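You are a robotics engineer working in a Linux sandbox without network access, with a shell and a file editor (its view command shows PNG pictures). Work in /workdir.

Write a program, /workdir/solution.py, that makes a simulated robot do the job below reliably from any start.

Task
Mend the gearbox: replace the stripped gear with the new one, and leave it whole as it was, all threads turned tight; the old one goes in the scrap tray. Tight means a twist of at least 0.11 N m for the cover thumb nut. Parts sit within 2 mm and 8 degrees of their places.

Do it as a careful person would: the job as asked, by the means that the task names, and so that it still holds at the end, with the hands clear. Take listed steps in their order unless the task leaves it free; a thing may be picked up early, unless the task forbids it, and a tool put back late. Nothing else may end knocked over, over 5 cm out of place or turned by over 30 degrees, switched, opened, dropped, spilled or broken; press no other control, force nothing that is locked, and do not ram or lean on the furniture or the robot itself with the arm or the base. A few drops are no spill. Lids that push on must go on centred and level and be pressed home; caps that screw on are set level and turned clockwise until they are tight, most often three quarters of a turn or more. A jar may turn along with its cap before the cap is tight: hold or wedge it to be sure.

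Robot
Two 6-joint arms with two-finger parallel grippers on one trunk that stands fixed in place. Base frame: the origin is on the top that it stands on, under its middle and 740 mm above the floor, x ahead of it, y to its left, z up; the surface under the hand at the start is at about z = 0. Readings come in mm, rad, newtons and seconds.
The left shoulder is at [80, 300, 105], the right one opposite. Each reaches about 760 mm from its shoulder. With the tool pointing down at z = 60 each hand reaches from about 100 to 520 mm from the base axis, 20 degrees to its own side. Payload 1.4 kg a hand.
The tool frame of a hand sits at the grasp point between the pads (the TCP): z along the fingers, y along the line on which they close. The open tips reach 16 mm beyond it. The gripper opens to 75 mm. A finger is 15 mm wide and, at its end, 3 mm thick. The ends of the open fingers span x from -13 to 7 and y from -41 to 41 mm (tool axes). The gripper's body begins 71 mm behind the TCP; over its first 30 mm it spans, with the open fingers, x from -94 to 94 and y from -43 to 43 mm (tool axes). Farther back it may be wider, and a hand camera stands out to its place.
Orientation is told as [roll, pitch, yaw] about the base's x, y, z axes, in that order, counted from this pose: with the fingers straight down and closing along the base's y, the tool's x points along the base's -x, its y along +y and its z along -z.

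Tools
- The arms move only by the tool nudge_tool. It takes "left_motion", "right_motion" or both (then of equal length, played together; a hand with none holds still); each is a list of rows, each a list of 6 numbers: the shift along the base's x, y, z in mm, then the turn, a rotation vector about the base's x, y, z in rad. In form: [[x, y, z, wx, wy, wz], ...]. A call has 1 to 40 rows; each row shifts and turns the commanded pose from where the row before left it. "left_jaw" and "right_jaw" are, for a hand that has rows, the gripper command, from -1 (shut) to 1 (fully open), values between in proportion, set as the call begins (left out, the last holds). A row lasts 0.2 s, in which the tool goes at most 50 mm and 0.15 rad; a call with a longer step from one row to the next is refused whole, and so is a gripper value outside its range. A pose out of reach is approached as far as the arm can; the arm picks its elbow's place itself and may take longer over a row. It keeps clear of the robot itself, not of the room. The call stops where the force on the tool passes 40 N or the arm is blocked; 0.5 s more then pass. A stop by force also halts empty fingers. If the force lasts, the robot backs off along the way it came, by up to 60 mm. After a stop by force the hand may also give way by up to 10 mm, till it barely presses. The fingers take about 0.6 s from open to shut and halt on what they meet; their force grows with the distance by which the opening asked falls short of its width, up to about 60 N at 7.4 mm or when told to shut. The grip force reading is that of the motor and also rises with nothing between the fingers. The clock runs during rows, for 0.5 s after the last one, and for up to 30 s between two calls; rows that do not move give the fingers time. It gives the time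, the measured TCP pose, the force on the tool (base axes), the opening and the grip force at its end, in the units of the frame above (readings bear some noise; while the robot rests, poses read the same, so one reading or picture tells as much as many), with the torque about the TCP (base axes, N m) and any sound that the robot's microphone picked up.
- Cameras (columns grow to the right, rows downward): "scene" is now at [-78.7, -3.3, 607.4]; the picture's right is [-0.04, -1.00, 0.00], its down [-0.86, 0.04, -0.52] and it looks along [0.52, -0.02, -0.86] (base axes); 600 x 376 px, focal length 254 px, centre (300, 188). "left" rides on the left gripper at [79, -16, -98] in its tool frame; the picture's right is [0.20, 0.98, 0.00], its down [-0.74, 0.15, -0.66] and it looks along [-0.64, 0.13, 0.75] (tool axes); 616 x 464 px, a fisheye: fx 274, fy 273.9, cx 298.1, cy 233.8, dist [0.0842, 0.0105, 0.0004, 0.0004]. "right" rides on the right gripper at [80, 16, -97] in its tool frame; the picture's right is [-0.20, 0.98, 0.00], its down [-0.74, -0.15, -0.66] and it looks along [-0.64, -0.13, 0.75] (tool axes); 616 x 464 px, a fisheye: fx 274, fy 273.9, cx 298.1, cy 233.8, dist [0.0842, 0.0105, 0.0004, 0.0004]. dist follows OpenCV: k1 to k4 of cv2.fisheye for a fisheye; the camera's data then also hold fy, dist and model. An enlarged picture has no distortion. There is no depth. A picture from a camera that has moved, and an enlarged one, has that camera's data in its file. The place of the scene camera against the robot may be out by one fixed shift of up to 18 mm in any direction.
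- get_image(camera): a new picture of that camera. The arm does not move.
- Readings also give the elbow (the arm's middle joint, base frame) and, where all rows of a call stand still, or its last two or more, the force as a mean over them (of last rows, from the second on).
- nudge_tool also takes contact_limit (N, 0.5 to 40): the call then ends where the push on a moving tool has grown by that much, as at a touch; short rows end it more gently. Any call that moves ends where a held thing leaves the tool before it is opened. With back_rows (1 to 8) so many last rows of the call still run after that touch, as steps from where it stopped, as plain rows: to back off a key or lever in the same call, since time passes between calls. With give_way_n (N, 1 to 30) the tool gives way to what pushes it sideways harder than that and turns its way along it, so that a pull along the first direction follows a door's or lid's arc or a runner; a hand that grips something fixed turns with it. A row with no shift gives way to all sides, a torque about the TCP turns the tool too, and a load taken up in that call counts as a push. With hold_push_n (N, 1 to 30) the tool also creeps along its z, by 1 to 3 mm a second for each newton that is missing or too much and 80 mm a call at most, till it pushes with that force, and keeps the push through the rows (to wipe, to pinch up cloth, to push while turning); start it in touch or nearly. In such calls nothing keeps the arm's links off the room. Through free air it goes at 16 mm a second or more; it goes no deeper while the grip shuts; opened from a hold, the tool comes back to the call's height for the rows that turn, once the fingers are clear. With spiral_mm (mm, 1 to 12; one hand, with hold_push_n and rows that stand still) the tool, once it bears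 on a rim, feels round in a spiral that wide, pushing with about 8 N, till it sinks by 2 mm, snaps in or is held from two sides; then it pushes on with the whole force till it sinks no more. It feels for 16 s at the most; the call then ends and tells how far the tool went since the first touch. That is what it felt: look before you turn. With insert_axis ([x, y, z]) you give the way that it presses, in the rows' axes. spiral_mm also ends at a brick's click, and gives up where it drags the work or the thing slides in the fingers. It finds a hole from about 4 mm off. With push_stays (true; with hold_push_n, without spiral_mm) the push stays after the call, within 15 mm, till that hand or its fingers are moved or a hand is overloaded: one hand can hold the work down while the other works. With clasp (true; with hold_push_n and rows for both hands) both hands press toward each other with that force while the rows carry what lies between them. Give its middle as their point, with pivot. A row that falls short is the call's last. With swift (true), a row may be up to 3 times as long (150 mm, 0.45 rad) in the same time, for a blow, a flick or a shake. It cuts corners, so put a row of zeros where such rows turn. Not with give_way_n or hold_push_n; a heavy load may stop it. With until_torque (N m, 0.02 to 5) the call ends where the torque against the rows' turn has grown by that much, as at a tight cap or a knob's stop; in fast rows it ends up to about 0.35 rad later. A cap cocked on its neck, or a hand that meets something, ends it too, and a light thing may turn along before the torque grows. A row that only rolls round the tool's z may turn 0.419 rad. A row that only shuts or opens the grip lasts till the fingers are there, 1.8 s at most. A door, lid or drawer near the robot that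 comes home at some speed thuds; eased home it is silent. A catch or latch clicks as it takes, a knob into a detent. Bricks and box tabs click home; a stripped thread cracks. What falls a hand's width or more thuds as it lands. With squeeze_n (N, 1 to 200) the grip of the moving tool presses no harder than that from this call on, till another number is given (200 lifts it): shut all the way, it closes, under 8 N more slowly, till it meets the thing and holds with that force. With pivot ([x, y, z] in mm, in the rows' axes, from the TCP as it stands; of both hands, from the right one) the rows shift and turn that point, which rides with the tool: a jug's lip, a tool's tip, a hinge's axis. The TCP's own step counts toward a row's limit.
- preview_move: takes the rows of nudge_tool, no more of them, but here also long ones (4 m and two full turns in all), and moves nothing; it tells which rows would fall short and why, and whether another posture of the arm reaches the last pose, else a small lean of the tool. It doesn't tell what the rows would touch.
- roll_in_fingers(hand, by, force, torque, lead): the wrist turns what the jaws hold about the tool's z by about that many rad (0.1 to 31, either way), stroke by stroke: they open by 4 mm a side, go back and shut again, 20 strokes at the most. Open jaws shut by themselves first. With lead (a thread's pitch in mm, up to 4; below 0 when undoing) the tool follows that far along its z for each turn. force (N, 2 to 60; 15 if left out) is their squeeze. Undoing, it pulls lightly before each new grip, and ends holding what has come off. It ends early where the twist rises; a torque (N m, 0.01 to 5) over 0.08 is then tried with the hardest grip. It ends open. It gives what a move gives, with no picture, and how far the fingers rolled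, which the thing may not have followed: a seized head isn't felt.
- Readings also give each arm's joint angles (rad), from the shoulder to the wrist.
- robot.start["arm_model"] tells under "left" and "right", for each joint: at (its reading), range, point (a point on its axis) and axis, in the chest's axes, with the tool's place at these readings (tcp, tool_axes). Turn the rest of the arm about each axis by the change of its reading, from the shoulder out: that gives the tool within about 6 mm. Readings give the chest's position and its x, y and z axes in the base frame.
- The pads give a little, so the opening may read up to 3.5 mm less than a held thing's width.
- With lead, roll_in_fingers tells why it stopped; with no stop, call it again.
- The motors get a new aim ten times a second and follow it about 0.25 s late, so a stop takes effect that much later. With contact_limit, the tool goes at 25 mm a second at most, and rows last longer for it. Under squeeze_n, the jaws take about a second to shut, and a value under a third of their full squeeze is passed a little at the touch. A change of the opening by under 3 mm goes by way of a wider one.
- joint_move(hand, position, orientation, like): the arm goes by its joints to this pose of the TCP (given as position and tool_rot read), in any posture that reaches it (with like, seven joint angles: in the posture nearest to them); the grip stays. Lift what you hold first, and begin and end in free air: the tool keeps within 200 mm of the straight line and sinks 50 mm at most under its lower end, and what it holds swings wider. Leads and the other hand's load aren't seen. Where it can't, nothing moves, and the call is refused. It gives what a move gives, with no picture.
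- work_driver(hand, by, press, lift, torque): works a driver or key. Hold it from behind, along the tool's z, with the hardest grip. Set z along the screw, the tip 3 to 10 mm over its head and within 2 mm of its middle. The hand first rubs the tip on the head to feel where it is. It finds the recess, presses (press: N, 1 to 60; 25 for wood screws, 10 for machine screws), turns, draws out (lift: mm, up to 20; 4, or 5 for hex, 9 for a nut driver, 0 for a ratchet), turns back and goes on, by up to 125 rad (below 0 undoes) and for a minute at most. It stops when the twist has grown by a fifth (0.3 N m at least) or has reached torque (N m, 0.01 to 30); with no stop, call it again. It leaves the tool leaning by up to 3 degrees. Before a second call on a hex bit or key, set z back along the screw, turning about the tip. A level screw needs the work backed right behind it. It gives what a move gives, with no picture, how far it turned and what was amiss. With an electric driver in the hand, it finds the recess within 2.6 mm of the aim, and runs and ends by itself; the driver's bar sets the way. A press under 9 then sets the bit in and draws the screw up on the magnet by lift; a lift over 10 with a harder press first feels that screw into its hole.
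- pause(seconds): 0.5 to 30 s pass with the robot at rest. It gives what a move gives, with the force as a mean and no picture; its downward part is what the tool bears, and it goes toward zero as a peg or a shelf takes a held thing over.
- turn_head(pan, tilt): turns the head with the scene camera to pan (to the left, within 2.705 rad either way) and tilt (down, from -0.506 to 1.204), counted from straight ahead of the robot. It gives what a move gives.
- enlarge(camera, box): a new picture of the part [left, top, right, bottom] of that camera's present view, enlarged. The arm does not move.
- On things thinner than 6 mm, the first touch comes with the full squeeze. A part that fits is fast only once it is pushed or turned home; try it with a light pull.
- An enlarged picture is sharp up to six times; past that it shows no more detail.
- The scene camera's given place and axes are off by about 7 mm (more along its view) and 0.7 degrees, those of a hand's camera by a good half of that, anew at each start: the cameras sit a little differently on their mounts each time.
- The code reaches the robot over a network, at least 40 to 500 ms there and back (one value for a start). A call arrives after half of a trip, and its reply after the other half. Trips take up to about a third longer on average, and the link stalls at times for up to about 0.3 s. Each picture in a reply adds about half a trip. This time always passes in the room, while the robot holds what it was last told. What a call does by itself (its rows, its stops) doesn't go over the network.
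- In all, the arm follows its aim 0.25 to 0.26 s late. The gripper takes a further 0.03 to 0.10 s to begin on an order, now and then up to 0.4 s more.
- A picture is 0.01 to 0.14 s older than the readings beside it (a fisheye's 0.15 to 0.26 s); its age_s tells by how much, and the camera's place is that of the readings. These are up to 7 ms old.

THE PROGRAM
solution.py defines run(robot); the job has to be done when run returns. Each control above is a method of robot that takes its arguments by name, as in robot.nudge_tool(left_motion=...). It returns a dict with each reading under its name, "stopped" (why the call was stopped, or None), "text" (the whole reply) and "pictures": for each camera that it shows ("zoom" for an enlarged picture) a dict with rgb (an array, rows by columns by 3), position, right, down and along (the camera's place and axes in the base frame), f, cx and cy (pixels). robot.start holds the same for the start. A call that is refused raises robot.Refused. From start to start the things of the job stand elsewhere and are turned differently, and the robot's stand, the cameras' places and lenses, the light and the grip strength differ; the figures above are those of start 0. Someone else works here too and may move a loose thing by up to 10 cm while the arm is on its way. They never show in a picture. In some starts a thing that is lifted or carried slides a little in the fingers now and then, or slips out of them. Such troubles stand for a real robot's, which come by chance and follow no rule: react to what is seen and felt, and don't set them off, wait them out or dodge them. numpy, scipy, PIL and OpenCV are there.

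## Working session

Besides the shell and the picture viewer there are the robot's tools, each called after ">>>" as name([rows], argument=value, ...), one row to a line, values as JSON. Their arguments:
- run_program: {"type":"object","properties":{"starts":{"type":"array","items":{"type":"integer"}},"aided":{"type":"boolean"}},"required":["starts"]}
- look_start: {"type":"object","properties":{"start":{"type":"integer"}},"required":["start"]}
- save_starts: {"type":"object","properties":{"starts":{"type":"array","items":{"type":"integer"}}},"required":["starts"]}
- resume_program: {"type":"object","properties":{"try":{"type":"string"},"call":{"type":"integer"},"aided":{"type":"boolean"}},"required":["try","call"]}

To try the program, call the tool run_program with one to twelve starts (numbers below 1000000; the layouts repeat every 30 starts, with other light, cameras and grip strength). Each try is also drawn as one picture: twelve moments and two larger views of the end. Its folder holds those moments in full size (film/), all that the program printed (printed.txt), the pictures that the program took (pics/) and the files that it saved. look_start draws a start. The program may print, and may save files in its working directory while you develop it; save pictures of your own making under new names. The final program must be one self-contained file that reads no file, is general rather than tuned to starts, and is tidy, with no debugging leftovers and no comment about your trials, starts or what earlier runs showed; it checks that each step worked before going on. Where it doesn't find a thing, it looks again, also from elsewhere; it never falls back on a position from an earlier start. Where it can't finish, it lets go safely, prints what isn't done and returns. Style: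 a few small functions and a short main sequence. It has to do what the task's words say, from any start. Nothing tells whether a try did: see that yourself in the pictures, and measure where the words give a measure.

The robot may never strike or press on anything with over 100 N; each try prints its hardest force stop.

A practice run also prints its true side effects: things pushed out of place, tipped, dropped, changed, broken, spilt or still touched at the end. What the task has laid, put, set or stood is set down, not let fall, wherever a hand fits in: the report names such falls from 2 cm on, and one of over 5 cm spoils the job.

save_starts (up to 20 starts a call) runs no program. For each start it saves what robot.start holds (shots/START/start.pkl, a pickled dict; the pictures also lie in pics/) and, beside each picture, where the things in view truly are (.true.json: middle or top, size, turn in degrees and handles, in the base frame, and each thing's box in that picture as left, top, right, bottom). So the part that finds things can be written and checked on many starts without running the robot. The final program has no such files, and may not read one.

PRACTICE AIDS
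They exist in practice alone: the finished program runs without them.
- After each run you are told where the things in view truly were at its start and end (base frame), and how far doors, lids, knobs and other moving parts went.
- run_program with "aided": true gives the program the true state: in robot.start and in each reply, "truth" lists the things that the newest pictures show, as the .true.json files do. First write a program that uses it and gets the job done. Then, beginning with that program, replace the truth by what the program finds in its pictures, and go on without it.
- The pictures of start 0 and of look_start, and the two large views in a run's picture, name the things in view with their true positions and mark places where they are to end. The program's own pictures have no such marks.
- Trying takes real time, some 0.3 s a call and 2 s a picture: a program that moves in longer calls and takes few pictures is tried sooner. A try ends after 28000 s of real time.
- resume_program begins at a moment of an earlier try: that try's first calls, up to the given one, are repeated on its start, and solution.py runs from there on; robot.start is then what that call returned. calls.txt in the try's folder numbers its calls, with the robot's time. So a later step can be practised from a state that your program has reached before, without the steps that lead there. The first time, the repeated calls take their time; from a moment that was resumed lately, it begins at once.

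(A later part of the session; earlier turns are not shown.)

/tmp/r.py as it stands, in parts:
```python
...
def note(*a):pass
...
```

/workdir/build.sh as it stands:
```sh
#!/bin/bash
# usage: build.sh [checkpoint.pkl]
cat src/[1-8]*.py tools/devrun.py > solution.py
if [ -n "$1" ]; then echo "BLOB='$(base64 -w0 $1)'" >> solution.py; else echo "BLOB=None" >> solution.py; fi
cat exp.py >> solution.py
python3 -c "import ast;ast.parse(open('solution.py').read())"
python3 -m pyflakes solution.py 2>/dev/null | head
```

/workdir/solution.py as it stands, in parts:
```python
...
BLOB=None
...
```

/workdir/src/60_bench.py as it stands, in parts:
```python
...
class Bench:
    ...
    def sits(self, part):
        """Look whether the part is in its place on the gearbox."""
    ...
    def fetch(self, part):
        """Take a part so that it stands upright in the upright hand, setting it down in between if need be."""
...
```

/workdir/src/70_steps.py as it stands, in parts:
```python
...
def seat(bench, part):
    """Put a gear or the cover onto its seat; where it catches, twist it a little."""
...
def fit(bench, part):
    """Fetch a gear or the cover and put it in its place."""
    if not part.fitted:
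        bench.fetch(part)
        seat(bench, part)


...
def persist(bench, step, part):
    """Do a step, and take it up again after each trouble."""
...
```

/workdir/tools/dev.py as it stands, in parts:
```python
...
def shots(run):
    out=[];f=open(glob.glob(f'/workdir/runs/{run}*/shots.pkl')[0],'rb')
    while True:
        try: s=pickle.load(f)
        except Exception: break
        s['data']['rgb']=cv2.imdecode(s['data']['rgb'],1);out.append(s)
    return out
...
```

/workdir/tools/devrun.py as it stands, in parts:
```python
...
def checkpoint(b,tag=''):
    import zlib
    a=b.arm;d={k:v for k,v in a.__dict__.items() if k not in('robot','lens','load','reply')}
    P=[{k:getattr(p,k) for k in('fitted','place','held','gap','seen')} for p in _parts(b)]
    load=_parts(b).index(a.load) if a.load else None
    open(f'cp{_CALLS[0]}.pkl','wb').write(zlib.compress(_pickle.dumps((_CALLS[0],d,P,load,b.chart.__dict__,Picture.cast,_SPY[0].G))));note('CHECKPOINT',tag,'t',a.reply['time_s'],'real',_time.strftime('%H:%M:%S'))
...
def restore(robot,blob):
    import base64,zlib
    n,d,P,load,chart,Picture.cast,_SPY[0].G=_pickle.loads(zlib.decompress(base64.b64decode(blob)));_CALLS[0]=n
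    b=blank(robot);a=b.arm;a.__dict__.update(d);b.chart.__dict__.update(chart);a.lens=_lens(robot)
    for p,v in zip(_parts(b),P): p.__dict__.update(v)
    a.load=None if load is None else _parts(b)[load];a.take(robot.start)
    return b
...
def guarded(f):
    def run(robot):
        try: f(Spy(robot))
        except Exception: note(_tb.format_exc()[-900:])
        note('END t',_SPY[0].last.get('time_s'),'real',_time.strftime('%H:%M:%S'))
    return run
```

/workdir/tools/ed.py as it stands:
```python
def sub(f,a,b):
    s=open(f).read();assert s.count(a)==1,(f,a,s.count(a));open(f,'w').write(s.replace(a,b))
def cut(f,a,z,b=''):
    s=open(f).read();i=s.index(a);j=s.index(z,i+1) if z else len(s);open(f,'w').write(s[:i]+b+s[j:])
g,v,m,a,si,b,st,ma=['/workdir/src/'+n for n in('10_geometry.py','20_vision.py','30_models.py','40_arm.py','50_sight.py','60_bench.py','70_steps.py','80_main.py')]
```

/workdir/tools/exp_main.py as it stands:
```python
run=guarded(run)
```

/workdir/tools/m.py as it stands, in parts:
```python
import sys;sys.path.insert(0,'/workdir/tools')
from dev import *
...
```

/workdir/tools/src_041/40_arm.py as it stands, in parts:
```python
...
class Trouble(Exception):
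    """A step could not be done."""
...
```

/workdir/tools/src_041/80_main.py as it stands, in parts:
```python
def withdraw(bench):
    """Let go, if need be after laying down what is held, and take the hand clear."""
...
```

```bash
cd /workdir; cat > exp.py <<'E'
@guarded
def run(robot):
    b=restore(robot,BLOB)
    for step,part in [(fit,b.cover)]+[(fasten,n) for n in b.nuts]:
        persist(b,step,part)
        checkpoint(b,step.__name__)
    print("mended")
    withdraw(b)
E
./build.sh runs/041_start65/cp309.pkl
```

```text
(no output)
```

>>> resume_program(try="041_start65", call=309, aided=true)

```text
start 65: the program ran to its end; ended at 1097 s after 344 calls; force stops 0; side effects: none; picture: runs/042_start65/film.png
truly, at the start (base frame, mm): new gear middle [325.0, -235.0, 7.0], turned 1.0 degrees; steel output gear middle [337.0, -128.0, 73.0], turned -90.0 degrees; gear cover middle [337.0, -108.0, 64.0], turned -90.0 degrees; cover thumb nut middle [337.0, -66.0, 87.0], turned -90.0 degrees; cover thumb nut middle [337.0, -150.0, 87.0], turned -90.0 degrees; scrap tray top [448.0, -135.0, 4.0], turned 20.0 degrees; yellow signal plug middle [415.0, 289.0, 5.0], turned -90.0 degrees; white signal plug middle [415.0, 335.0, 5.0], turned -90.0 degrees; yellow signal plug middle [415.0, 245.0, 5.0], turned -90.0 degrees; white signal plug middle [415.0, 379.0, 5.0], turned -90.0 degrees; yellow signal lead middle [314.0, 267.0, 2.0]; white signal lead middle [314.0, 357.0, 2.0]; red signal plug middle [415.0, 425.0, 5.0], turned -90.0 degrees; scrap tray middle [448.0, -135.0, 11.0], turned 20.0 degrees; spare gear block middle [397.0, 52.0, 12.0], turned -90.0 degrees; servo leaflet middle [641.0, -123.0, 133.0], turned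 -89.0 degrees
truly, at the end (base frame, mm): new gear middle [337.0, -109.0, 62.0], turned 47.0 degrees; steel output gear middle [394.0, -88.0, 9.0], turned 147.0 degrees; gear cover middle [337.0, -108.0, 64.0], turned -90.0 degrees; cover thumb nut middle [337.0, -66.0, 87.0], turned 101.0 degrees; cover thumb nut middle [337.0, -150.0, 87.0], turned -125.0 degrees; stripped gear middle [451.0, -137.0, 11.0], turned -46.0 degrees; scrap tray top [463.0, -139.0, 4.0], turned 20.0 degrees; white signal lead middle [314.0, 357.0, 2.0]; yellow signal lead middle [314.0, 267.0, 2.0]; white signal plug middle [415.0, 335.0, 5.0], turned -90.0 degrees; white signal plug middle [415.0, 379.0, 5.0], turned -90.0 degrees; yellow signal plug middle [415.0, 289.0, 5.0], turned -90.0 degrees; red signal plug middle [415.0, 425.0, 5.0], turned -90.0 degrees; scrap tray middle [463.0, -139.0, 11.0], turned 20.0 degrees; yellow signal plug middle [415.0, 245.0, 5.0], turned -90.0 degrees; servo leaflet middle [641.0, -123.0, 133.0], turned -89.0 degrees
mended
```

```bash
cd /workdir; grep -n "CHECKPOINT\|TROUBLE\|FAILED" runs/041_start65/notes.txt; echo; grep -n "CHECKPOINT\|TROUBLE\|FAILED\|identify\|hover\|grip" runs/042_start65/notes.txt | cut -c1-200
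```

```text
36:[76] CHECKPOINT remove thumb nut t 170.7 real 05:16:23
66:[136] CHECKPOINT remove thumb nut t 316.3 real 05:19:47
71:[154] CHECKPOINT remove cover t 342.9 real 05:20:21
76:[173] CHECKPOINT remove output gear t 370.9 real 05:20:52
83:[190] CHECKPOINT discard stripped gear t 396.8 real 05:21:28
123:[271] CHECKPOINT fit new gear t 487.1 real 05:24:14
140:[309] CHECKPOINT fit output gear t 530.5 real 05:25:30
163:[373] TROUBLE fit the cover was not found TRUE [-165 -173   17]t0
185:[439] TROUBLE fit the cover was not found TRUE [-165 -173   17]t0
210:[508] TROUBLE fit the cover was not found TRUE [-165 -173   17]t0
237:[577] TROUBLE fit the cover was not found TRUE [-165 -173   17]t0
270:[654] TROUBLE fit the cover was not found TRUE [-165 -173   17]t0
299:[730] TROUBLE fit the cover was not found TRUE [-165 -173   17]t0
300:[730] FAILED the cover was not found

1:[309] grip 0.0 [90.05  0.  ] [ 0.33 64.26]
2:[311] hover cover [-120.11  -87.33   -3.41] by [-0.58  0.71 -0.95 -0.42  0.55  0.27] 0.09 TRUE [-119  -89   17]t0
27:[351] TROUBLE fit the cover does not go down TRUE [ 1 -1 70]t1
29:[364] identify cover [ -45.76 -141.75   -4.99] 1.0 0.16 [0.82 2.14 2.69] TRUE [ -48 -143   17]t0
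30:[364] grip 0.9 [90.33  0.  ] [ 0.24 12.51]
31:[366] hover cover [ -45.76 -141.75   -4.99] by [0. 0. 0. 0. 0. 0.] inf TRUE [-140 -169   17]t0
32:[374] identify cover [-139.05 -167.9    -4.74] 2.0 0.1 [0.92 4.36 4.39] TRUE [-140 -169   17]t0
33:[374] grip 23.9 [88.49  0.  ] [  0.16 -15.75]
34:[376] hover cover [-140.11 -168.47   -4.23] by [-1.06 -0.57  0.51 -0.7   1.25 -0.09] 0.11 TRUE [-140 -169   17]t0
75:[452] CHECKPOINT fit t 697.4 real 06:08:55
76:[452] grip 0.0 [90.  0.] [ 0.36 54.64]
77:[454] hover thumb nut [-81.96 -19.74  -1.06] by [-2.31 -1.93 -0.83  0.31 -0.26  0.14] 0.1 TRUE [-83  28   7]t0 [-82 -20   7]t0
125:[550] CHECKPOINT fasten t 890.4 real 06:12:39
126:[550] grip 0.0 [90.  0.] [0.33  inf]
127:[552] hover thumb nut [-82.95  29.31  -1.16] by [-1.23 -0.35 -0.3   0.09 -0.31 -0.15] 0.08 TRUE [-83  28   7]t0 [  0 -42  87]t0
175:[650] CHECKPOINT fasten t 1090.5 real 06:16:17
```

```bash
cd /workdir; sed -n 1,76p runs/042_start65/notes.txt | cut -c1-200; sed -n 123,150p runs/041_start65/notes.txt | cut -c1-200
```

```text
[309] grip 0.0 [90.05  0.  ] [ 0.33 64.26]
[311] hover cover [-120.11  -87.33   -3.41] by [-0.58  0.71 -0.95 -0.42  0.55  0.27] 0.09 TRUE [-119  -89   17]t0
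[317] touch True 2.9 [-0.6 -1.5  8. ]
[319] closed 37.7 37.6
[322] look 0.72 [-0.01  0.3   0.03  0.18 -0.19 -0.05]
[323] gauge [-0.7   0.03 34.24] by [ 0.05 -0.09  0.71  0.11  0.45  0.03] 0.79 at [-0.18 -2.05 92.91] TRUE [  0  -2 110]t1
[325] look 0.72 [ 0.91 -1.68  0.   -0.07  0.05 -0.17]
[326] gauge [-0.85  0.01 34.27] by [-0.15 -0.02  0.03  0.04 -0.26 -0.02] 0.78 at [-2.23 -3.68 85.52] TRUE [ -2  -4 103]t1
[328] look 0.73 [ 0.03 -0.59  0.3   0.1  -0.04 -0.08]
[330] look 0.76 [ 0.05  0.08 -0.29 -0.07 -0.04  0.02]
[334] look 0.71 [-0.37  0.28 -0.29 -0.09  0.09  0.05]
[338] look 0.74 [ 0.53  0.88  0.2   0.32 -0.02  0.1 ]
[338] aim [0. 0. 0.] at [0.62 0.08 1.95] 0.15
[339] dip [-0.37 -1.12 -4.78] [-3.2 -3.   0.4]
[341] look 0.75 [-0.83 -0.16  0.34 -0.13 -0.03  0.05]
[341] seat cover [ 0.68 -0.32  5.55] [4.28 4.04 7.24] TRUE [ 1  0 70]t1
[343] look 0.72 [ 0.1   0.01  0.    0.01  0.04 -0.02]
[343] seat cover [ 0.76 -0.31  5.36] [0.5  1.57 8.58] TRUE [ 1  0 70]t1
[345] look 0.75 [ 0.09 -0.08 -0.01  0.02  0.01 -0.01]
[345] seat cover [ 0.8  -0.26  5.26] [1.24 1.57 9.37] TRUE [ 1  0 70]t1
[347] look 0.69 [ 0.24 -0.36  0.1  -0.   -0.12 -0.04]
[347] seat cover [ 0.9  -0.29  5.45] [0.03 0.13 7.61] TRUE [ 1  0 70]t1
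[349] look 0.73 [ 0.15 -0.3   0.09 -0.    0.   -0.04]
[349] seat cover [ 0.84 -0.29  5.43] [-0.06  0.2   7.31] TRUE [ 1  0 70]t1
[351] look 0.7 [ 0.09  0.01  0.14 -0.02 -0.03 -0.08]
[351] seat cover [ 0.87 -0.31  5.37] [1.57 1.   8.69] TRUE [ 1 -1 70]t1
[351] TROUBLE fit the cover does not go down TRUE [ 1 -1 70]t1
[359] set down cover [ -47.58 -143.17   -1.38] [ 1.2 -0.2  6.7]
[364] identify cover [ -45.76 -141.75   -4.99] 1.0 0.16 [0.82 2.14 2.69] TRUE [ -48 -143   17]t0
[364] grip 0.9 [90.33  0.  ] [ 0.24 12.51]
[366] hover cover [ -45.76 -141.75   -4.99] by [0. 0. 0. 0. 0. 0.] inf TRUE [-140 -169   17]t0
[374] identify cover [-139.05 -167.9    -4.74] 2.0 0.1 [0.92 4.36 4.39] TRUE [-140 -169   17]t0
[374] grip 23.9 [88.49  0.  ] [  0.16 -15.75]
[376] hover cover [-140.11 -168.47   -4.23] by [-1.06 -0.57  0.51 -0.7   1.25 -0.09] 0.11 TRUE [-140 -169   17]t0
[381] touch True 3.44 [1.  2.4 8.6]
[383] closed 37.7 37.6
[386] look 0.76 [ 0.18  1.17 -0.71  0.09  0.1   0.04]
[387] gauge [-2.12 -0.15 34.05] by [ 0.38 -0.17  0.54  0.1   0.35 -0.09] 0.83 at [-0.56  1.78 98.71] TRUE [  0   2 116]t0
[389] look 0.76 [-1.27  0.43  0.22 -0.25  0.07  0.15]
[390] gauge [-2.1  -0.18 34.  ] by [ 0.03 -0.03 -0.05  0.07  0.03  0.01] 0.79 at [-0.65  1.66 64.92] TRUE [ 0  1 82]t0
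[392] look 0.69 [ 0.07  0.05 -0.1   0.15  0.02 -0.03]
[396] look 0.75 [ 0.66 -0.16  0.05  0.06 -0.05  0.04]
[400] look 0.73 [-0.72 -0.32 -0.21 -0.1   0.15  0.02]
[400] aim [0. 0. 0.] at [ 0.13 -0.4   2.1 ] 0.05
[401] dip [ 0.68 -0.35 -1.88] [0.1 0.6 1.9]
[402] look 0.7 [-0.13  0.2   0.49  0.08 -0.03 -0.  ]
[402] landed [ 0.57 -0.1  -1.39] -0.08 TRUE [ 1  0 73]t1
[407] look 0.7 [ 0.61 -0.15 -0.37 -0.02 -0.21 -0.08]
[411] look 0.72 [-0.06 -0.16  0.07 -0.    0.06  0.03]
[415] look 0.72 [-0.3   0.28  0.04  0.06  0.07  0.06]
[415] aim [-0.2  0.   0. ] at [-0.02  0.48  2.51] -0.2
[416] dip [-1.69 -1.24 -0.03] [-2.4 -1.3  1. ]
[417] look 0.72 [ 0.42 -0.14  0.14  0.09 -0.05 -0.01]
[417] landed [-1.24 -1.32  0.12] -0.37 TRUE [-1 -2 75]t1
[422] look 0.7 [ 0.1   0.66 -0.09 -0.07 -0.06 -0.11]
[422] aim [-0.2  0.   0. ] at [-0.16  0.37  3.44] 0.09
[423] dip [-0.72  0.13 -0.92] [-2.9 -1.6  0.4]
[424] look 0.72 [-0.34 -0.19  0.02  0.01  0.03  0.05]
[424] landed [-1.08 -0.06 -0.9 ] 0.35 TRUE [-1  0 74]t1
[427] look 0.76 [ 0.98 -1.28 -0.13 -0.05  0.09 -0.14]
[428] gauge [-2.05 -0.17 33.97] by [ 0.05  0.01  0.87 -0.01  0.03 -0.04] 0.86 at [ 4.19  2.06 72.92] TRUE [ 4  2 90]t1
[430] look 0.74 [-0.67 -0.39  0.18 -0.01 -0.02 -0.05]
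[434] look 0.7 [-0.21  0.82  0.64 -0.    0.21 -0.07]
[438] look 0.74 [ 1.01 -0.82 -0.5   0.02 -0.25  0.09]
[442] look 0.68 [-0.3   0.38 -0.15  0.14  0.07 -0.05]
[442] aim [0. 0. 0.] at [-1.21  0.03  1.25] -0.01
[443] dip [-0.88 -0.78 -1.6 ] [-1.8 -1.1  1.7]
[444] look 0.69 [-0.02  0.41  0.01  0.04 -0.12  0.04]
[444] landed [-0.83 -0.35 -1.58] 0.0 TRUE [-1  0 73]t1
[447] look 0.69 [-0.69  0.18 -0.12 -0.28  0.11  0.06]
[447] aim [0.2 0.  0. ] at [-0.03  0.27  3.06] -0.01
[448] dip [-1.2   0.83 -5.51] [-2.  -2.5  0. ]
[450] look 0.77 [ 0.17 -0.55  0.1  -0.01  0.1  -0.08]
[450] seat cover [ 0.01  0.23 -0.3 ] [4.91 3.98 2.33] TRUE [ 0  0 64]t0
[452] CHECKPOINT fit t 697.4 real 06:08:55
[452] grip 0.0 [90.  0.] [ 0.36 54.64]
[271] CHECKPOINT fit new gear t 487.1 real 05:24:14
[271] grip 0.1 [135.   0.] [ 0.3  18.35]
[273] hover output gear [-79.08  78.47   0.37] by [ 1.25 -1.69  1.02  1.87  1.26 -0.16] 0.18 TRUE [-79  78  14]t0
[282] touch True -0.83 [-0.4  0.3  4.7]
[284] closed 12.2 12.4
[287] look 0.76 [-0.47  1.74  0.09  0.07 -0.11  0.24]
[288] gauge [ 3.59 -0.09 24.73] by [ 1.23 -0.15  0.    0.    0.    0.  ] 0.96 at [  0.23 -18.13  98.36] TRUE [  0 -19 113]t0
[290] look 0.77 [ 0.2   0.18 -0.04 -0.04 -0.05 -0.04]
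[291] gauge [ 3.59 -0.09 24.73] by [0. 0. 0. 0. 0. 0.] 0.96 at [ -0.86 -19.82  82.51] TRUE [ -1 -20  97]t0
[293] look 0.76 [-0.1  -0.07 -0.18 -0.14  0.1  -0.01]
[297] look 0.75 [ 0.75  0.5  -0.33 -0.01 -0.13  0.02]
[301] look 0.78 [-1.39 -0.85 -0.79 -0.08  0.4   0.03]
[304] look 0.75 [ 0.78 -0.58  2.53  0.47 -0.48 -0.17]
[304] aim [0. 0. 0.] at [1.21 1.04 5.72] -45.43
[305] dip [ 0.03 -0.16 -7.74] [-0.5 -0.1  1.9]
[307] look 0.74 [-0.4   0.63 -1.42 -0.44  0.15  0.11]
[307] seat output gear [-0.27  0.65 -1.18] [5.33 3.96 3.1 ] TRUE [  0 -20  73]t0
[309] CHECKPOINT fit output gear t 530.5 real 05:25:30
[309] grip 0.0 [90.05  0.  ] [ 0.33 64.26]
[311] hover cover [-119.53  -88.04   -2.46] by [0. 0. 0. 0. 0. 0.] inf TRUE [-165 -173   17]t0
[316] identify cover [ 23.33 150.98  -2.34] 11.0 2.43 [2.49 6.01 6.07] TRUE [-165 -173   17]t0
[319] identify cover [-273.13  315.88    3.44] 8.0 0.87 [0.92 1.1  1.14] TRUE [-165 -173   17]t0
[320] identify cover [ 35.14 143.07  -2.18] 12.0 2.8 [2.85 3.03 3.04] TRUE [-165 -173   17]t0
[323]    !! None {'right hand out of reach, approached as far as the arm can': "row 6 (row 6: the arm would meet the robot's body; short by 7.0 mm and 0.052 rad)"}
[324]    !! None {'right hand out of reach, approached as far as the arm can': "row 1 (row 1: the arm would meet the robot's body; short by 24.0 mm and 0.122 rad)"}
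[325]    !! None {'right hand out of reach, approached as far as the arm can': "row 1 (row 1: the arm would meet the robot's body; short by 23.0 mm and 0.122 rad)"}
[329] identify cover [-166.76 -173.6    -2.53] 1.0 0.13 [0.86 5.3  5.7 ] TRUE [-165 -173   17]t0
[332] identify cover [-165.83 -174.24   -2.67] 1.0 0.1 [0.77 3.91 3.93] TRUE [-165 -173   17]t0
```

View /workdir/runs/042_start65/film.png

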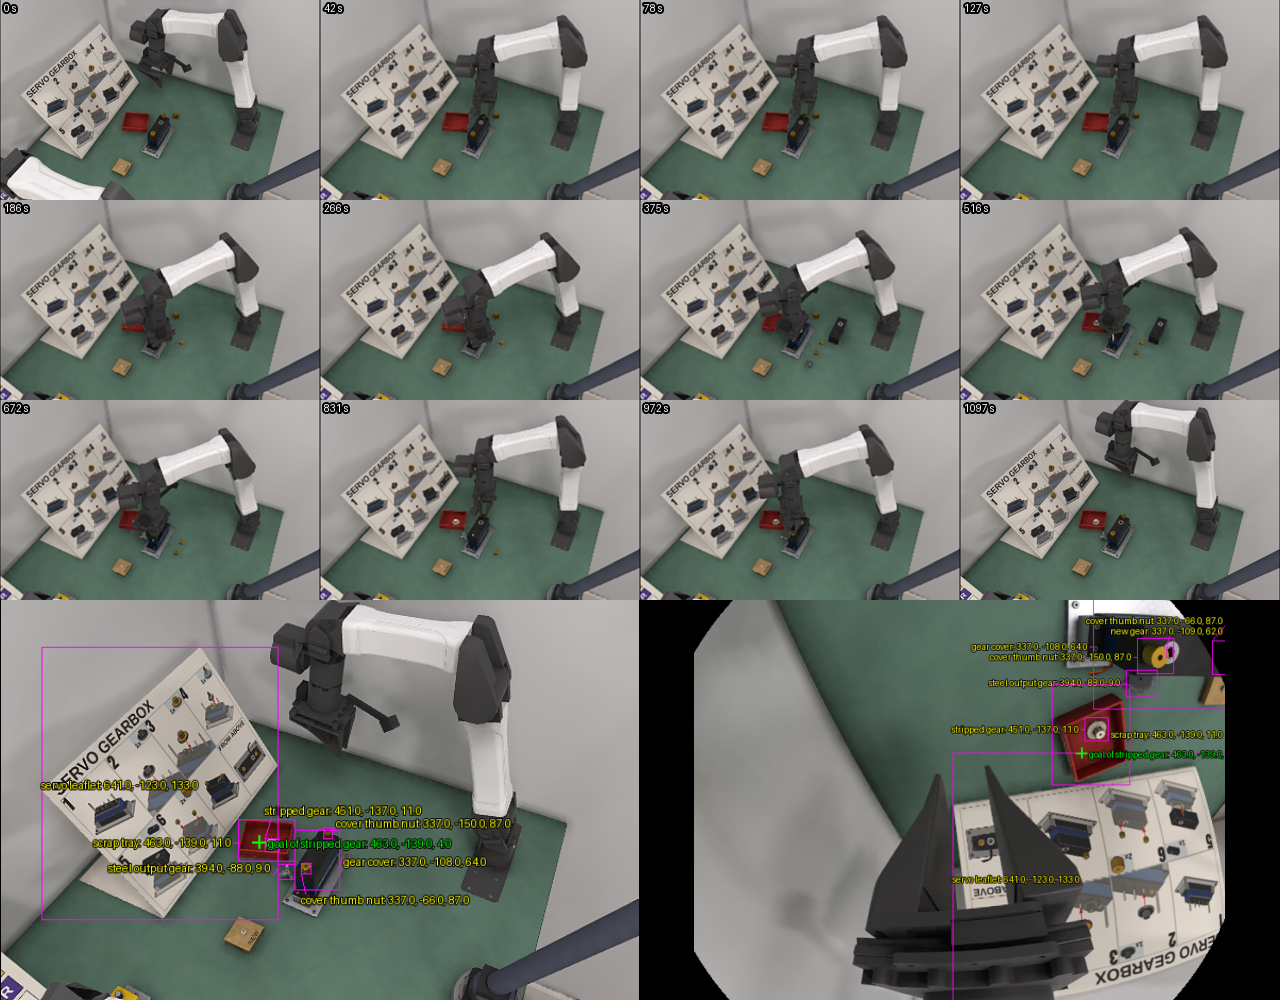

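```bash
cd /workdir; cat > /tmp/t.py <<'E'
import pickle,sys,numpy as np
f=open(f'/workdir/runs/{sys.argv[1]}/shots.pkl','rb');last=None
while True:
    try: d=pickle.load(f)
    except EOFError: break
    s=[(t['name'],tuple((np.array(t['centre'])-d['G']).astype(int)),t.get('tilt')) for t in d['truth'] or [] if t['name'] in sys.argv[2:] and 'centre' in t]
    s=str(s).replace('np.int64','')
    if s!=last: print(d['call'],s)
    last=s
E
python3 /tmp/t.py 042_start65 'steel output gear' 'new gear' 'scrap tray'| head -40; ls runs/042_start65/film; head -20 runs/042_start65/calls.txt; cat runs/042_start65/printed.txt
```

```text
311 [('new gear', ((0), (-1), (62)), 0), ('steel output gear', ((5), (-15), (83)), 31), ('scrap tray', ((111), (-27), (11)), 0)]
328 [('new gear', ((0), (-1), (62)), 3), ('steel output gear', ((8), (-7), (74)), 71), ('scrap tray', ((111), (-27), (11)), 0)]
330 [('new gear', ((0), (-1), (62)), 2), ('steel output gear', ((9), (-7), (72)), 79), ('scrap tray', ((111), (-27), (11)), 0)]
334 [('new gear', ((0), (-1), (62)), 2), ('steel output gear', ((11), (-8), (71)), 80), ('scrap tray', ((111), (-27), (11)), 0)]
338 [('new gear', ((0), (-1), (62)), 1), ('steel output gear', ((9), (-7), (72)), 82), ('scrap tray', ((111), (-27), (11)), 0)]
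341 [('new gear', ((0), (-1), (62)), 2), ('steel output gear', ((9), (-7), (72)), 79), ('scrap tray', ((111), (-27), (11)), 0)]
343 [('new gear', ((0), (-1), (62)), 3), ('steel output gear', ((9), (-7), (72)), 79), ('scrap tray', ((111), (-27), (11)), 0)]
347 [('new gear', ((0), (-1), (62)), 3), ('steel output gear', ((9), (-7), (72)), 80), ('scrap tray', ((111), (-27), (11)), 0)]
353 [('new gear', ((0), (-1), (62)), 0), ('steel output gear', ((57), (20), (9)), 114), ('scrap tray', ((126), (-31), (11)), 0)]
364 [('new gear', ((0), (-1), (62)), 0), ('scrap tray', ((126), (-31), (11)), 0)]
368 [('new gear', ((0), (-1), (62)), 0), ('steel output gear', ((57), (20), (9)), 114), ('scrap tray', ((126), (-31), (11)), 0)]
371 [('new gear', ((0), (-1), (62)), 0), ('scrap tray', ((126), (-31), (11)), 0)]
373 [('new gear', ((0), (-1), (62)), 0), ('steel output gear', ((57), (20), (9)), 114), ('scrap tray', ((126), (-31), (11)), 0)]
00_0s.png
01_42s.png
02_78s.png
03_127s.png
04_186s.png
05_266s.png
06_375s.png
07_516s.png
08_672s.png
09_831s.png
10_972s.png
11_1097s.png
1 1.4 s nudge_tool
2 2.6 s nudge_tool
3 6.0 s nudge_tool
4 6.0 s enlarge
5 8.8 s nudge_tool
6 8.8 s enlarge
7 12.8 s get_image
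8 16.5 s nudge_tool
9 16.6 s enlarge
10 17.0 s get_image
11 20.8 s nudge_tool
12 20.8 s enlarge
13 21.2 s get_image
14 24.0 s nudge_tool
15 24.0 s enlarge
16 26.7 s nudge_tool
17 26.7 s enlarge
18 29.2 s nudge_tool
19 29.3 s enlarge
20 30.9 s nudge_tool
mended
```

```bash
cd /workdir; cat > /tmp/e.py <<'E'
import sys; sys.path.insert(0,'/workdir/tools')
from ed import *
sub(st,'''    """Fetch a gear or the cover and put it in its place."""
    if not part.fitted:
        bench.fetch(part)
        seat(bench, part)
''','''    """Fetch a gear or the cover, put it in its place and see that it stays there."""
    if not part.fitted:
        bench.fetch(part)
        seat(bench, part)
        if not bench.sits(part):
            part.seen = part.seat
            raise Trouble(f"the {part.name} is not seen in its place")
''')
E
python3 /tmp/e.py; grep -h -A1 "SITS?" runs/0[34]*/notes.txt | cut -c1-160 | head -60; cat tools/sum.py; cp tools/exp_main.py exp.py; ./build.sh
```

```text
[186] SITS? thumb nut TRUE [-1 15 88]t90 [-74 -19   7]t0
[186] sits [0. 0. 0.] inf
--
[263] SITS? thumb nut TRUE [-1 15 88]t90 [-74 -19   7]t0
[263] sits [0. 0. 0.] inf
--
[335] SITS? thumb nut TRUE [-1 15 88]t90 [-74 -19   7]t0
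[335] sits [0. 0. 0.] inf
--
[410] SITS? thumb nut TRUE [-1 15 88]t90 [-74 -19   7]t0
[410] sits [0. 0. 0.] inf
--
[491] SITS? thumb nut TRUE [-1 15 88]t90 [-74 -19   7]t0
[491] sits [0. 0. 0.] inf
--
[139] SITS? thumb nut TRUE [ 7 15 88]t90 [-74 -17   7]t0
[139] sits [0. 0. 0.] inf
--
[510] SITS? thumb nut TRUE [-31 140   7]t90 [  0 -42  87]t0
[510] sits [0. 0. 0.] inf
--
[533] SITS? thumb nut TRUE [-33 138   7]t0 [  0 -42  87]t0
[533] sits [0. 0. 0.] inf
--
[89] SITS? thumb nut TRUE [ 0 42 87]t0 [  22 -235    7]t90
[89] sits [0. 0. 0.] inf
--
[179] SITS? thumb nut TRUE [ 0 42 87]t0 [  22 -235    7]t90
[179] sits [0. 0. 0.] inf
--
[73] SITS? thumb nut TRUE [ 0 42 87]t0 [-251  141    7]t90
[73] sits [0. 0. 0.] inf
--
[167] SITS? thumb nut TRUE [ 16 234   7]t90 [-251  141    7]t90
[167] sits [0. 0. 0.] inf
--
[85] SITS? thumb nut TRUE [ 0 42 87]t0 [  54 -199    7]t90
[85] sits [0. 0. 0.] inf
--
[166] SITS? thumb nut TRUE [ 3 15 88]t90 [  54 -199    7]t90
[166] sits [0. 0. 0.] inf
--
[247] SITS? thumb nut TRUE [ 3 15 88]t90 [  54 -199    7]t90
[247] sits [0. 0. 0.] inf
--
[337] SITS? thumb nut TRUE [ 3 15 88]t90 [  54 -199    7]t90
[337] sits [0. 0. 0.] inf
--
[425] SITS? thumb nut TRUE [ 3 15 88]t90 [  54 -199    7]t90
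[425] sits [0. 0. 0.] inf
--
[509] SITS? thumb nut TRUE [ 3 15 88]t90 [  54 -199    7]t90
[509] sits [0. 0. 0.] inf
--
[407] SITS? thumb nut TRUE [-78  29   7]t0 [  0 -42  87]t0
[407] sits [0.33 0.26 0.87] 0.13591092742804486
--
[421] SITS? thumb nut TRUE [-78  29   7]t0 [  0 -42  87]t0
[421] sits [0.32 0.11 1.03] 0.14086741734753236
--
import sys,glob,re
import numpy as np
for d in sorted(glob.glob(f'/workdir/runs/{sys.argv[1]}_start*'),key=lambda s:int(s.split('start')[-1])):
    L=open(d+'/notes.txt').read().split('\n');seg=[];c=dict(aim=0,turned=0,twist=0,stop=0);tw=[]
    for l in L:
        w=l.split()
        if len(w)<2: continue
        if w[1] in c: c[w[1]]+=1
        if w[1]=='twist': last=w[2:4]
        if w[1]=='!!': c['stop']+=1
        if w[1]=='CHECKPOINT':
            if w[2]=='fit': seg.append(f"{w[3]}:{c['aim']}")
            if w[2]=='fasten': seg.append(f"nut:{c['aim']}d/{c['turned']}s/{c['stop']}x/{c['twist']}t={last[1]}")
            if w[2]=='remove' and w[3]=='thumb': seg.append(f"off:{c['turned']}")
            c={k:0 for k in c}
    print(d.split('/')[-1],' '.join(seg))
    for l in L:
        if 'TROUBLE' in l or 'DROP' in l or 'FAILED' in l or 'Traceback' in l or ('!!' in l and 'torque' not in l and 'twist' not in l): print('     ',l[:170])
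```

```bash
cd /workdir; cat > exp.py <<'E'
def fit(bench, part):
    if not part.fitted:
        bench.fetch(part)
        seat(bench, part)
        note('CHECK', part.name, bench.sits(part))
run=guarded(run)
E
./build.sh
```

```text
(no output)
```

>>> run_program(starts=[65,90,91,92,93,94,95,96], aided=true)

```text
start 65: the program ran to its end; ended at 994 s after 555 calls; force stops 0; side effects: none; picture: runs/043_start65/film.png
truly, at the start (base frame, mm): new gear middle [325.0, -235.0, 7.0], turned 1.0 degrees; steel output gear middle [337.0, -128.0, 73.0], turned -90.0 degrees; gear cover middle [337.0, -108.0, 64.0], turned -90.0 degrees; cover thumb nut middle [337.0, -66.0, 87.0], turned -90.0 degrees; cover thumb nut middle [337.0, -150.0, 87.0], turned -90.0 degrees; scrap tray top [448.0, -135.0, 4.0], turned 20.0 degrees; yellow signal plug middle [415.0, 289.0, 5.0], turned -90.0 degrees; white signal plug middle [415.0, 335.0, 5.0], turned -90.0 degrees; yellow signal plug middle [415.0, 245.0, 5.0], turned -90.0 degrees; white signal plug middle [415.0, 379.0, 5.0], turned -90.0 degrees; yellow signal lead middle [314.0, 267.0, 2.0]; white signal lead middle [314.0, 357.0, 2.0]; red signal plug middle [415.0, 425.0, 5.0], turned -90.0 degrees; scrap tray middle [448.0, -135.0, 11.0], turned 20.0 degrees; spare gear block middle [397.0, 52.0, 12.0], turned -90.0 degrees; servo leaflet middle [641.0, -123.0, 133.0], turned -89.0 degrees
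truly, at the end (base frame, mm): steel output gear middle [337.0, -128.0, 73.0], turned -88.0 degrees; gear cover middle [337.0, -108.0, 64.0], turned -90.0 degrees; cover thumb nut middle [337.0, -66.0, 87.0], turned -119.0 degrees; cover thumb nut middle [337.0, -150.0, 87.0], turned -125.0 degrees; stripped gear middle [445.0, -136.0, 11.0], turned -45.0 degrees; scrap tray top [448.0, -135.0, 4.0], turned 20.0 degrees; white signal lead middle [314.0, 357.0, 2.0]; yellow signal lead middle [314.0, 267.0, 2.0]; white signal plug middle [415.0, 335.0, 5.0], turned -90.0 degrees; white signal plug middle [415.0, 379.0, 5.0], turned -90.0 degrees; yellow signal plug middle [415.0, 289.0, 5.0], turned -90.0 degrees; red signal plug middle [415.0, 425.0, 5.0], turned -90.0 degrees; scrap tray middle [448.0, -135.0, 11.0], turned 20.0 degrees; yellow signal plug middle [415.0, 245.0, 5.0], turned -90.0 degrees; servo leaflet middle [641.0, -123.0, 133.0], turned -89.0 degrees; spare gear block middle [397.0, 52.0, 12.0], turned -90.0 degrees
The gearbox is mended.

start 90: the program ran to its end; ended at 1106 s after 500 calls; force stops 0; side effects: none; picture: runs/043_start90/film.png
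truly, at the start (base frame, mm): new gear middle [318.0, 23.0, 7.0], turned -5.0 degrees; steel output gear middle [337.0, -128.0, 73.0], turned -90.0 degrees; gear cover middle [337.0, -108.0, 64.0], turned -90.0 degrees; cover thumb nut middle [337.0, -66.0, 87.0], turned -90.0 degrees; cover thumb nut middle [337.0, -150.0, 87.0], turned -90.0 degrees; scrap tray top [404.0, -248.0, 4.0], turned -12.0 degrees; yellow signal plug middle [415.0, 289.0, 5.0], turned -90.0 degrees; white signal plug middle [415.0, 335.0, 5.0], turned -90.0 degrees; yellow signal plug middle [415.0, 245.0, 5.0], turned -90.0 degrees; scrap tray middle [404.0, -248.0, 11.0], turned -12.0 degrees; white signal plug middle [415.0, 379.0, 5.0], turned -90.0 degrees; yellow signal lead middle [314.0, 267.0, 2.0]; white signal lead middle [314.0, 357.0, 2.0]; red signal plug middle [415.0, 425.0, 5.0], turned -90.0 degrees; servo leaflet middle [610.0, -220.0, 133.0], turned -91.0 degrees; spare gear block middle [397.0, 52.0, 12.0], turned -90.0 degrees
truly, at the end (base frame, mm): new gear middle [337.0, -109.0, 62.0], turned -66.0 degrees; steel output gear middle [337.0, -128.0, 73.0], turned -90.0 degrees; gear cover middle [337.0, -108.0, 64.0], turned -90.0 degrees; cover thumb nut middle [337.0, -66.0, 87.0], turned -100.0 degrees; cover thumb nut middle [337.0, -150.0, 87.0], turned -133.0 degrees; stripped gear middle [402.0, -250.0, 11.0], turned -90.0 degrees; scrap tray top [404.0, -248.0, 4.0], turned -12.0 degrees; scrap tray middle [404.0, -248.0, 11.0], turned -12.0 degrees; white signal lead middle [314.0, 357.0, 2.0]; yellow signal lead middle [314.0, 267.0, 2.0]; white signal plug middle [415.0, 335.0, 5.0], turned -90.0 degrees; white signal plug middle [415.0, 379.0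, 5.0], turned -90.0 degrees; yellow signal plug middle [415.0, 289.0, 5.0], turned -90.0 degrees; red signal plug middle [415.0, 425.0, 5.0], turned -90.0 degrees; servo leaflet middle [610.0, -220.0, 133.0], turned -91.0 degrees; yellow signal plug middle [415.0, 245.0, 5.0], turned -90.0 degrees
The gearbox is mended.

start 91: the program ran to its end; ended at 972 s after 498 calls; force stops 0; side effects: none; picture: runs/043_start91/film.png
truly, at the start (base frame, mm): new gear middle [325.0, -281.0, 7.0], turned -87.0 degrees; gear cover middle [237.0, -208.0, 64.0], turned -90.0 degrees; cover thumb nut middle [237.0, -166.0, 87.0], turned -90.0 degrees; cover thumb nut middle [237.0, -250.0, 87.0], turned -90.0 degrees; scrap tray top [349.0, -167.0, 4.0], turned -25.0 degrees; white signal plug middle [315.0, 279.0, 5.0], turned -90.0 degrees; servo leaflet middle [535.0, -262.0, 133.0], turned -92.0 degrees; red signal plug middle [315.0, 325.0, 5.0], turned -90.0 degrees; white signal plug middle [315.0, 235.0, 5.0], turned -90.0 degrees; yellow signal plug middle [315.0, 189.0, 5.0], turned -90.0 degrees; wiring chart middle [546.0, 392.0, 133.0], turned -90.0 degrees; scrap tray middle [349.0, -167.0, 11.0], turned -25.0 degrees; yellow signal plug middle [315.0, 145.0, 5.0], turned -90.0 degrees; white signal lead middle [214.0, 257.0, 2.0]; yellow signal lead middle [214.0, 167.0, 2.0]; spare gear block middle [297.0, -48.0, 12.0], turned -90.0 degrees
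truly, at the end (base frame, mm): steel output gear middle [237.0, -228.0, 73.0], turned -102.0 degrees; gear cover middle [237.0, -208.0, 64.0], turned -90.0 degrees; cover thumb nut middle [237.0, -166.0, 87.0], turned -124.0 degrees; cover thumb nut middle [237.0, -250.0, 87.0], turned -120.0 degrees; stripped gear middle [353.0, -162.0, 11.0], turned -71.0 degrees; scrap tray top [349.0, -167.0, 4.0], turned -25.0 degrees; servo leaflet middle [535.0, -262.0, 133.0], turned -92.0 degrees; red signal plug middle [315.0, 325.0, 5.0], turned -90.0 degrees; white signal plug middle [315.0, 279.0, 5.0], turned -90.0 degrees; white signal lead middle [214.0, 257.0, 2.0]; white signal plug middle [315.0, 235.0, 5.0], turned -90.0 degrees; scrap tray middle [349.0, -167.0, 11.0], turned -25.0 degrees; yellow signal plug middle [315.0, 189.0, 5.0], turned -90.0 degrees; yellow signal lead middle [214.0, 167.0, 2.0]; yellow signal plug middle [315.0, 145.0, 5.0], turned -90.0 degrees; wiring chart middle [546.0, 392.0, 133.0], turned -90.0 degrees
The gearbox is mended.

start 92: the program ran to its end; ended at 943 s after 481 calls; force stops 0; side effects: none; picture: runs/043_start92/film.png
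truly, at the start (base frame, mm): new gear middle [349.0, 6.0, 7.0], turned -33.0 degrees; steel output gear middle [337.0, -128.0, 73.0], turned -90.0 degrees; gear cover middle [337.0, -108.0, 64.0], turned -90.0 degrees; cover thumb nut middle [337.0, -66.0, 87.0], turned -90.0 degrees; cover thumb nut middle [337.0, -150.0, 87.0], turned -90.0 degrees; scrap tray top [206.0, -148.0, 4.0], turned -101.0 degrees; yellow signal plug middle [415.0, 289.0, 5.0], turned -90.0 degrees; white signal plug middle [415.0, 335.0, 5.0], turned -90.0 degrees; yellow signal plug middle [415.0, 245.0, 5.0], turned -90.0 degrees; white signal plug middle [415.0, 379.0, 5.0], turned -90.0 degrees; yellow signal lead middle [314.0, 267.0, 2.0]; white signal lead middle [314.0, 357.0, 2.0]; red signal plug middle [415.0, 425.0, 5.0], turned -90.0 degrees; servo leaflet middle [573.0, -195.0, 133.0], turned -97.0 degrees; spare gear block middle [397.0, 52.0, 12.0], turned -90.0 degrees; scrap tray middle [206.0, -148.0, 11.0], turned -101.0 degrees
truly, at the end (base frame, mm): new gear middle [337.0, -109.0, 62.0], turned -94.0 degrees; steel output gear middle [337.0, -128.0, 73.0], turned -90.0 degrees; gear cover middle [337.0, -108.0, 64.0], turned -90.0 degrees; cover thumb nut middle [337.0, -66.0, 87.0], turned 57.0 degrees; cover thumb nut middle [337.0, -150.0, 87.0], turned -138.0 degrees; stripped gear middle [204.0, -148.0, 11.0], turned -90.0 degrees; scrap tray top [206.0, -148.0, 4.0], turned -101.0 degrees; white signal lead middle [314.0, 357.0, 2.0]; yellow signal lead middle [314.0, 267.0, 2.0]; servo leaflet middle [573.0, -195.0, 133.0], turned -97.0 degrees; white signal plug middle [415.0, 335.0, 5.0], turned -90.0 degrees; white signal plug middle [415.0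, 379.0, 5.0], turned -90.0 degrees; yellow signal plug middle [415.0, 289.0, 5.0], turned -90.0 degrees; red signal plug middle [415.0, 425.0, 5.0], turned -90.0 degrees; yellow signal plug middle [415.0, 245.0, 5.0], turned -90.0 degrees; scrap tray middle [206.0, -148.0, 11.0], turned -101.0 degrees
The gearbox is mended.

start 93: the program ran to its end; ended at 997 s after 513 calls; force stops 0; side effects: none; picture: runs/043_start93/film.png
truly, at the start (base frame, mm): new gear middle [289.0, -66.0, 7.0], turned 175.0 degrees; steel output gear middle [337.0, -178.0, 73.0], turned -90.0 degrees; gear cover middle [337.0, -158.0, 64.0], turned -90.0 degrees; cover thumb nut middle [337.0, -116.0, 87.0], turned -90.0 degrees; cover thumb nut middle [337.0, -200.0, 87.0], turned -90.0 degrees; scrap tray top [457.0, -172.0, 4.0], turned -163.0 degrees; white signal plug middle [415.0, 285.0, 5.0], turned -90.0 degrees; white signal plug middle [415.0, 329.0, 5.0], turned -90.0 degrees; yellow signal plug middle [415.0, 239.0, 5.0], turned -90.0 degrees; red signal plug middle [415.0, 375.0, 5.0], turned -90.0 degrees; white signal lead middle [314.0, 307.0, 2.0]; yellow signal plug middle [415.0, 195.0, 5.0], turned -90.0 degrees; yellow signal lead middle [314.0, 217.0, 2.0]; scrap tray middle [457.0, -172.0, 11.0], turned -163.0 degrees; servo leaflet middle [636.0, -209.0, 133.0], turned -90.0 degrees; wiring chart middle [646.0, 442.0, 133.0], turned -90.0 degrees
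truly, at the end (base frame, mm): steel output gear middle [337.0, -178.0, 73.0], turned -16.0 degrees; gear cover middle [337.0, -158.0, 64.0], turned -90.0 degrees; cover thumb nut middle [337.0, -116.0, 87.0], turned -140.0 degrees; cover thumb nut middle [337.0, -200.0, 87.0], turned -117.0 degrees; stripped gear middle [458.0, -169.0, 11.0], turned -88.0 degrees; scrap tray top [457.0, -172.0, 4.0], turned -163.0 degrees; white signal lead middle [314.0, 307.0, 2.0]; scrap tray middle [457.0, -172.0, 11.0], turned -163.0 degrees; white signal plug middle [415.0, 329.0, 5.0], turned -90.0 degrees; red signal plug middle [415.0, 375.0, 5.0], turned -90.0 degrees; yellow signal lead middle [314.0, 217.0, 2.0]; white signal plug middle [415.0, 285.0, 5.0], turned -90.0 degrees; yellow signal plug middle [415.0, 239.0, 5.0], turned -90.0 degrees; servo leaflet middle [636.0, -209.0, 133.0], turned -90.0 degrees; yellow signal plug middle [415.0, 195.0, 5.0], turned -90.0 degrees; spare gear block middle [397.0, 2.0, 12.0], turned -90.0 degrees
The gearbox is mended.

start 94: the program ran to its end; ended at 1123 s after 498 calls; force stops 0; side effects: none; picture: runs/043_start94/film.png
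truly, at the start (base frame, mm): new gear middle [411.0, -67.0, 7.0], turned -128.0 degrees; steel output gear middle [337.0, -128.0, 73.0], turned -90.0 degrees; gear cover middle [337.0, -108.0, 64.0], turned -90.0 degrees; cover thumb nut middle [337.0, -66.0, 87.0], turned -90.0 degrees; cover thumb nut middle [337.0, -150.0, 87.0], turned -90.0 degrees; scrap tray top [186.0, -146.0, 4.0], turned 87.0 degrees; yellow signal plug middle [415.0, 289.0, 5.0], turned -90.0 degrees; white signal plug middle [415.0, 335.0, 5.0], turned -90.0 degrees; yellow signal plug middle [415.0, 245.0, 5.0], turned -90.0 degrees; white signal plug middle [415.0, 379.0, 5.0], turned -90.0 degrees; yellow signal lead middle [314.0, 267.0, 2.0]; white signal lead middle [314.0, 357.0, 2.0]; red signal plug middle [415.0, 425.0, 5.0], turned -90.0 degrees; servo leaflet middle [590.0, -200.0, 133.0], turned -93.0 degrees; spare gear block middle [397.0, 52.0, 12.0], turned -90.0 degrees; scrap tray middle [186.0, -146.0, 11.0], turned 87.0 degrees
truly, at the end (base frame, mm): new gear middle [337.0, -109.0, 62.0], turned 142.0 degrees; steel output gear middle [337.0, -128.0, 73.0], turned -149.0 degrees; gear cover middle [337.0, -108.0, 64.0], turned -90.0 degrees; cover thumb nut middle [337.0, -66.0, 87.0], turned -136.0 degrees; cover thumb nut middle [337.0, -150.0, 87.0], turned -142.0 degrees; stripped gear middle [185.0, -144.0, 11.0], turned -90.0 degrees; scrap tray top [186.0, -146.0, 4.0], turned 87.0 degrees; white signal lead middle [314.0, 357.0, 2.0]; yellow signal lead middle [314.0, 267.0, 2.0]; white signal plug middle [415.0, 335.0, 5.0], turned -90.0 degrees; white signal plug middle [415.0, 379.0, 5.0], turned -90.0 degrees; yellow signal plug middle [415.0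, 289.0, 5.0], turned -90.0 degrees; red signal plug middle [415.0, 425.0, 5.0], turned -90.0 degrees; yellow signal plug middle [415.0, 245.0, 5.0], turned -90.0 degrees; servo leaflet middle [590.0, -200.0, 133.0], turned -93.0 degrees; scrap tray middle [186.0, -146.0, 11.0], turned 87.0 degrees
The gearbox is mended.

start 95: the program ran to its end; ended at 1012 s after 512 calls; force stops 0; side effects: none; picture: runs/043_start95/film.png
truly, at the start (base frame, mm): new gear middle [325.0, -235.0, 7.0], turned 1.0 degrees; steel output gear middle [337.0, -128.0, 73.0], turned -90.0 degrees; gear cover middle [337.0, -108.0, 64.0], turned -90.0 degrees; cover thumb nut middle [337.0, -66.0, 87.0], turned -90.0 degrees; cover thumb nut middle [337.0, -150.0, 87.0], turned -90.0 degrees; scrap tray top [448.0, -135.0, 4.0], turned 20.0 degrees; yellow signal plug middle [415.0, 289.0, 5.0], turned -90.0 degrees; white signal plug middle [415.0, 335.0, 5.0], turned -90.0 degrees; yellow signal plug middle [415.0, 245.0, 5.0], turned -90.0 degrees; white signal plug middle [415.0, 379.0, 5.0], turned -90.0 degrees; yellow signal lead middle [314.0, 267.0, 2.0]; white signal lead middle [314.0, 357.0, 2.0]; red signal plug middle [415.0, 425.0, 5.0], turned -90.0 degrees; scrap tray middle [448.0, -135.0, 11.0], turned 20.0 degrees; spare gear block middle [397.0, 52.0, 12.0], turned -90.0 degrees; servo leaflet middle [641.0, -123.0, 133.0], turned -89.0 degrees
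truly, at the end (base frame, mm): steel output gear middle [337.0, -128.0, 73.0], turned -135.0 degrees; gear cover middle [337.0, -108.0, 64.0], turned -90.0 degrees; cover thumb nut middle [337.0, -66.0, 87.0], turned -114.0 degrees; cover thumb nut middle [337.0, -150.0, 87.0], turned -111.0 degrees; stripped gear middle [443.0, -134.0, 11.0], turned -44.0 degrees; scrap tray top [448.0, -135.0, 4.0], turned 20.0 degrees; white signal lead middle [314.0, 357.0, 2.0]; yellow signal lead middle [314.0, 267.0, 2.0]; white signal plug middle [415.0, 335.0, 5.0], turned -90.0 degrees; white signal plug middle [415.0, 379.0, 5.0], turned -90.0 degrees; yellow signal plug middle [415.0, 289.0, 5.0], turned -90.0 degrees; red signal plug middle [415.0, 425.0, 5.0], turned -90.0 degrees; scrap tray middle [448.0, -135.0, 11.0], turned 20.0 degrees; yellow signal plug middle [415.0, 245.0, 5.0], turned -90.0 degrees; servo leaflet middle [641.0, -123.0, 133.0], turned -89.0 degrees; spare gear block middle [397.0, 52.0, 12.0], turned -90.0 degrees
The gearbox is mended.

start 96: the program ran to its end; ended at 1059 s after 563 calls; force stops 0; side effects: none; picture: runs/043_start96/film.png
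truly, at the start (base frame, mm): new gear middle [433.0, 112.0, 7.0], turned -20.0 degrees; steel output gear middle [337.0, -128.0, 73.0], turned -90.0 degrees; gear cover middle [337.0, -108.0, 64.0], turned -90.0 degrees; cover thumb nut middle [337.0, -66.0, 87.0], turned -90.0 degrees; cover thumb nut middle [337.0, -150.0, 87.0], turned -90.0 degrees; scrap tray top [452.0, -164.0, 4.0], turned 15.0 degrees; yellow signal plug middle [415.0, 289.0, 5.0], turned -90.0 degrees; white signal plug middle [415.0, 335.0, 5.0], turned -90.0 degrees; yellow signal plug middle [415.0, 245.0, 5.0], turned -90.0 degrees; white signal plug middle [415.0, 379.0, 5.0], turned -90.0 degrees; yellow signal lead middle [314.0, 267.0, 2.0]; white signal lead middle [314.0, 357.0, 2.0]; red signal plug middle [415.0, 425.0, 5.0], turned -90.0 degrees; scrap tray middle [452.0, -164.0, 11.0], turned 15.0 degrees; spare gear block middle [397.0, 52.0, 12.0], turned -90.0 degrees; wiring chart middle [646.0, 492.0, 133.0], turned -90.0 degrees
truly, at the end (base frame, mm): new gear middle [337.0, -109.0, 62.0], turned 86.0 degrees; steel output gear middle [337.0, -128.0, 73.0], turned -92.0 degrees; gear cover middle [337.0, -108.0, 64.0], turned -90.0 degrees; cover thumb nut middle [337.0, -66.0, 87.0], turned -125.0 degrees; cover thumb nut middle [337.0, -150.0, 87.0], turned -129.0 degrees; stripped gear middle [454.0, -164.0, 11.0], turned -90.0 degrees; scrap tray top [452.0, -164.0, 4.0], turned 15.0 degrees; white signal lead middle [314.0, 357.0, 2.0]; yellow signal lead middle [314.0, 267.0, 2.0]; scrap tray middle [452.0, -164.0, 11.0], turned 15.0 degrees; white signal plug middle [415.0, 335.0, 5.0], turned -90.0 degrees; white signal plug middle [415.0, 379.0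, 5.0], turned -90.0 degrees; yellow signal plug middle [415.0, 289.0, 5.0], turned -90.0 degrees; red signal plug middle [415.0, 425.0, 5.0], turned -90.0 degrees; yellow signal plug middle [415.0, 245.0, 5.0], turned -90.0 degrees; servo leaflet middle [633.0, -54.0, 133.0], turned -87.0 degrees
The gearbox is mended.
```

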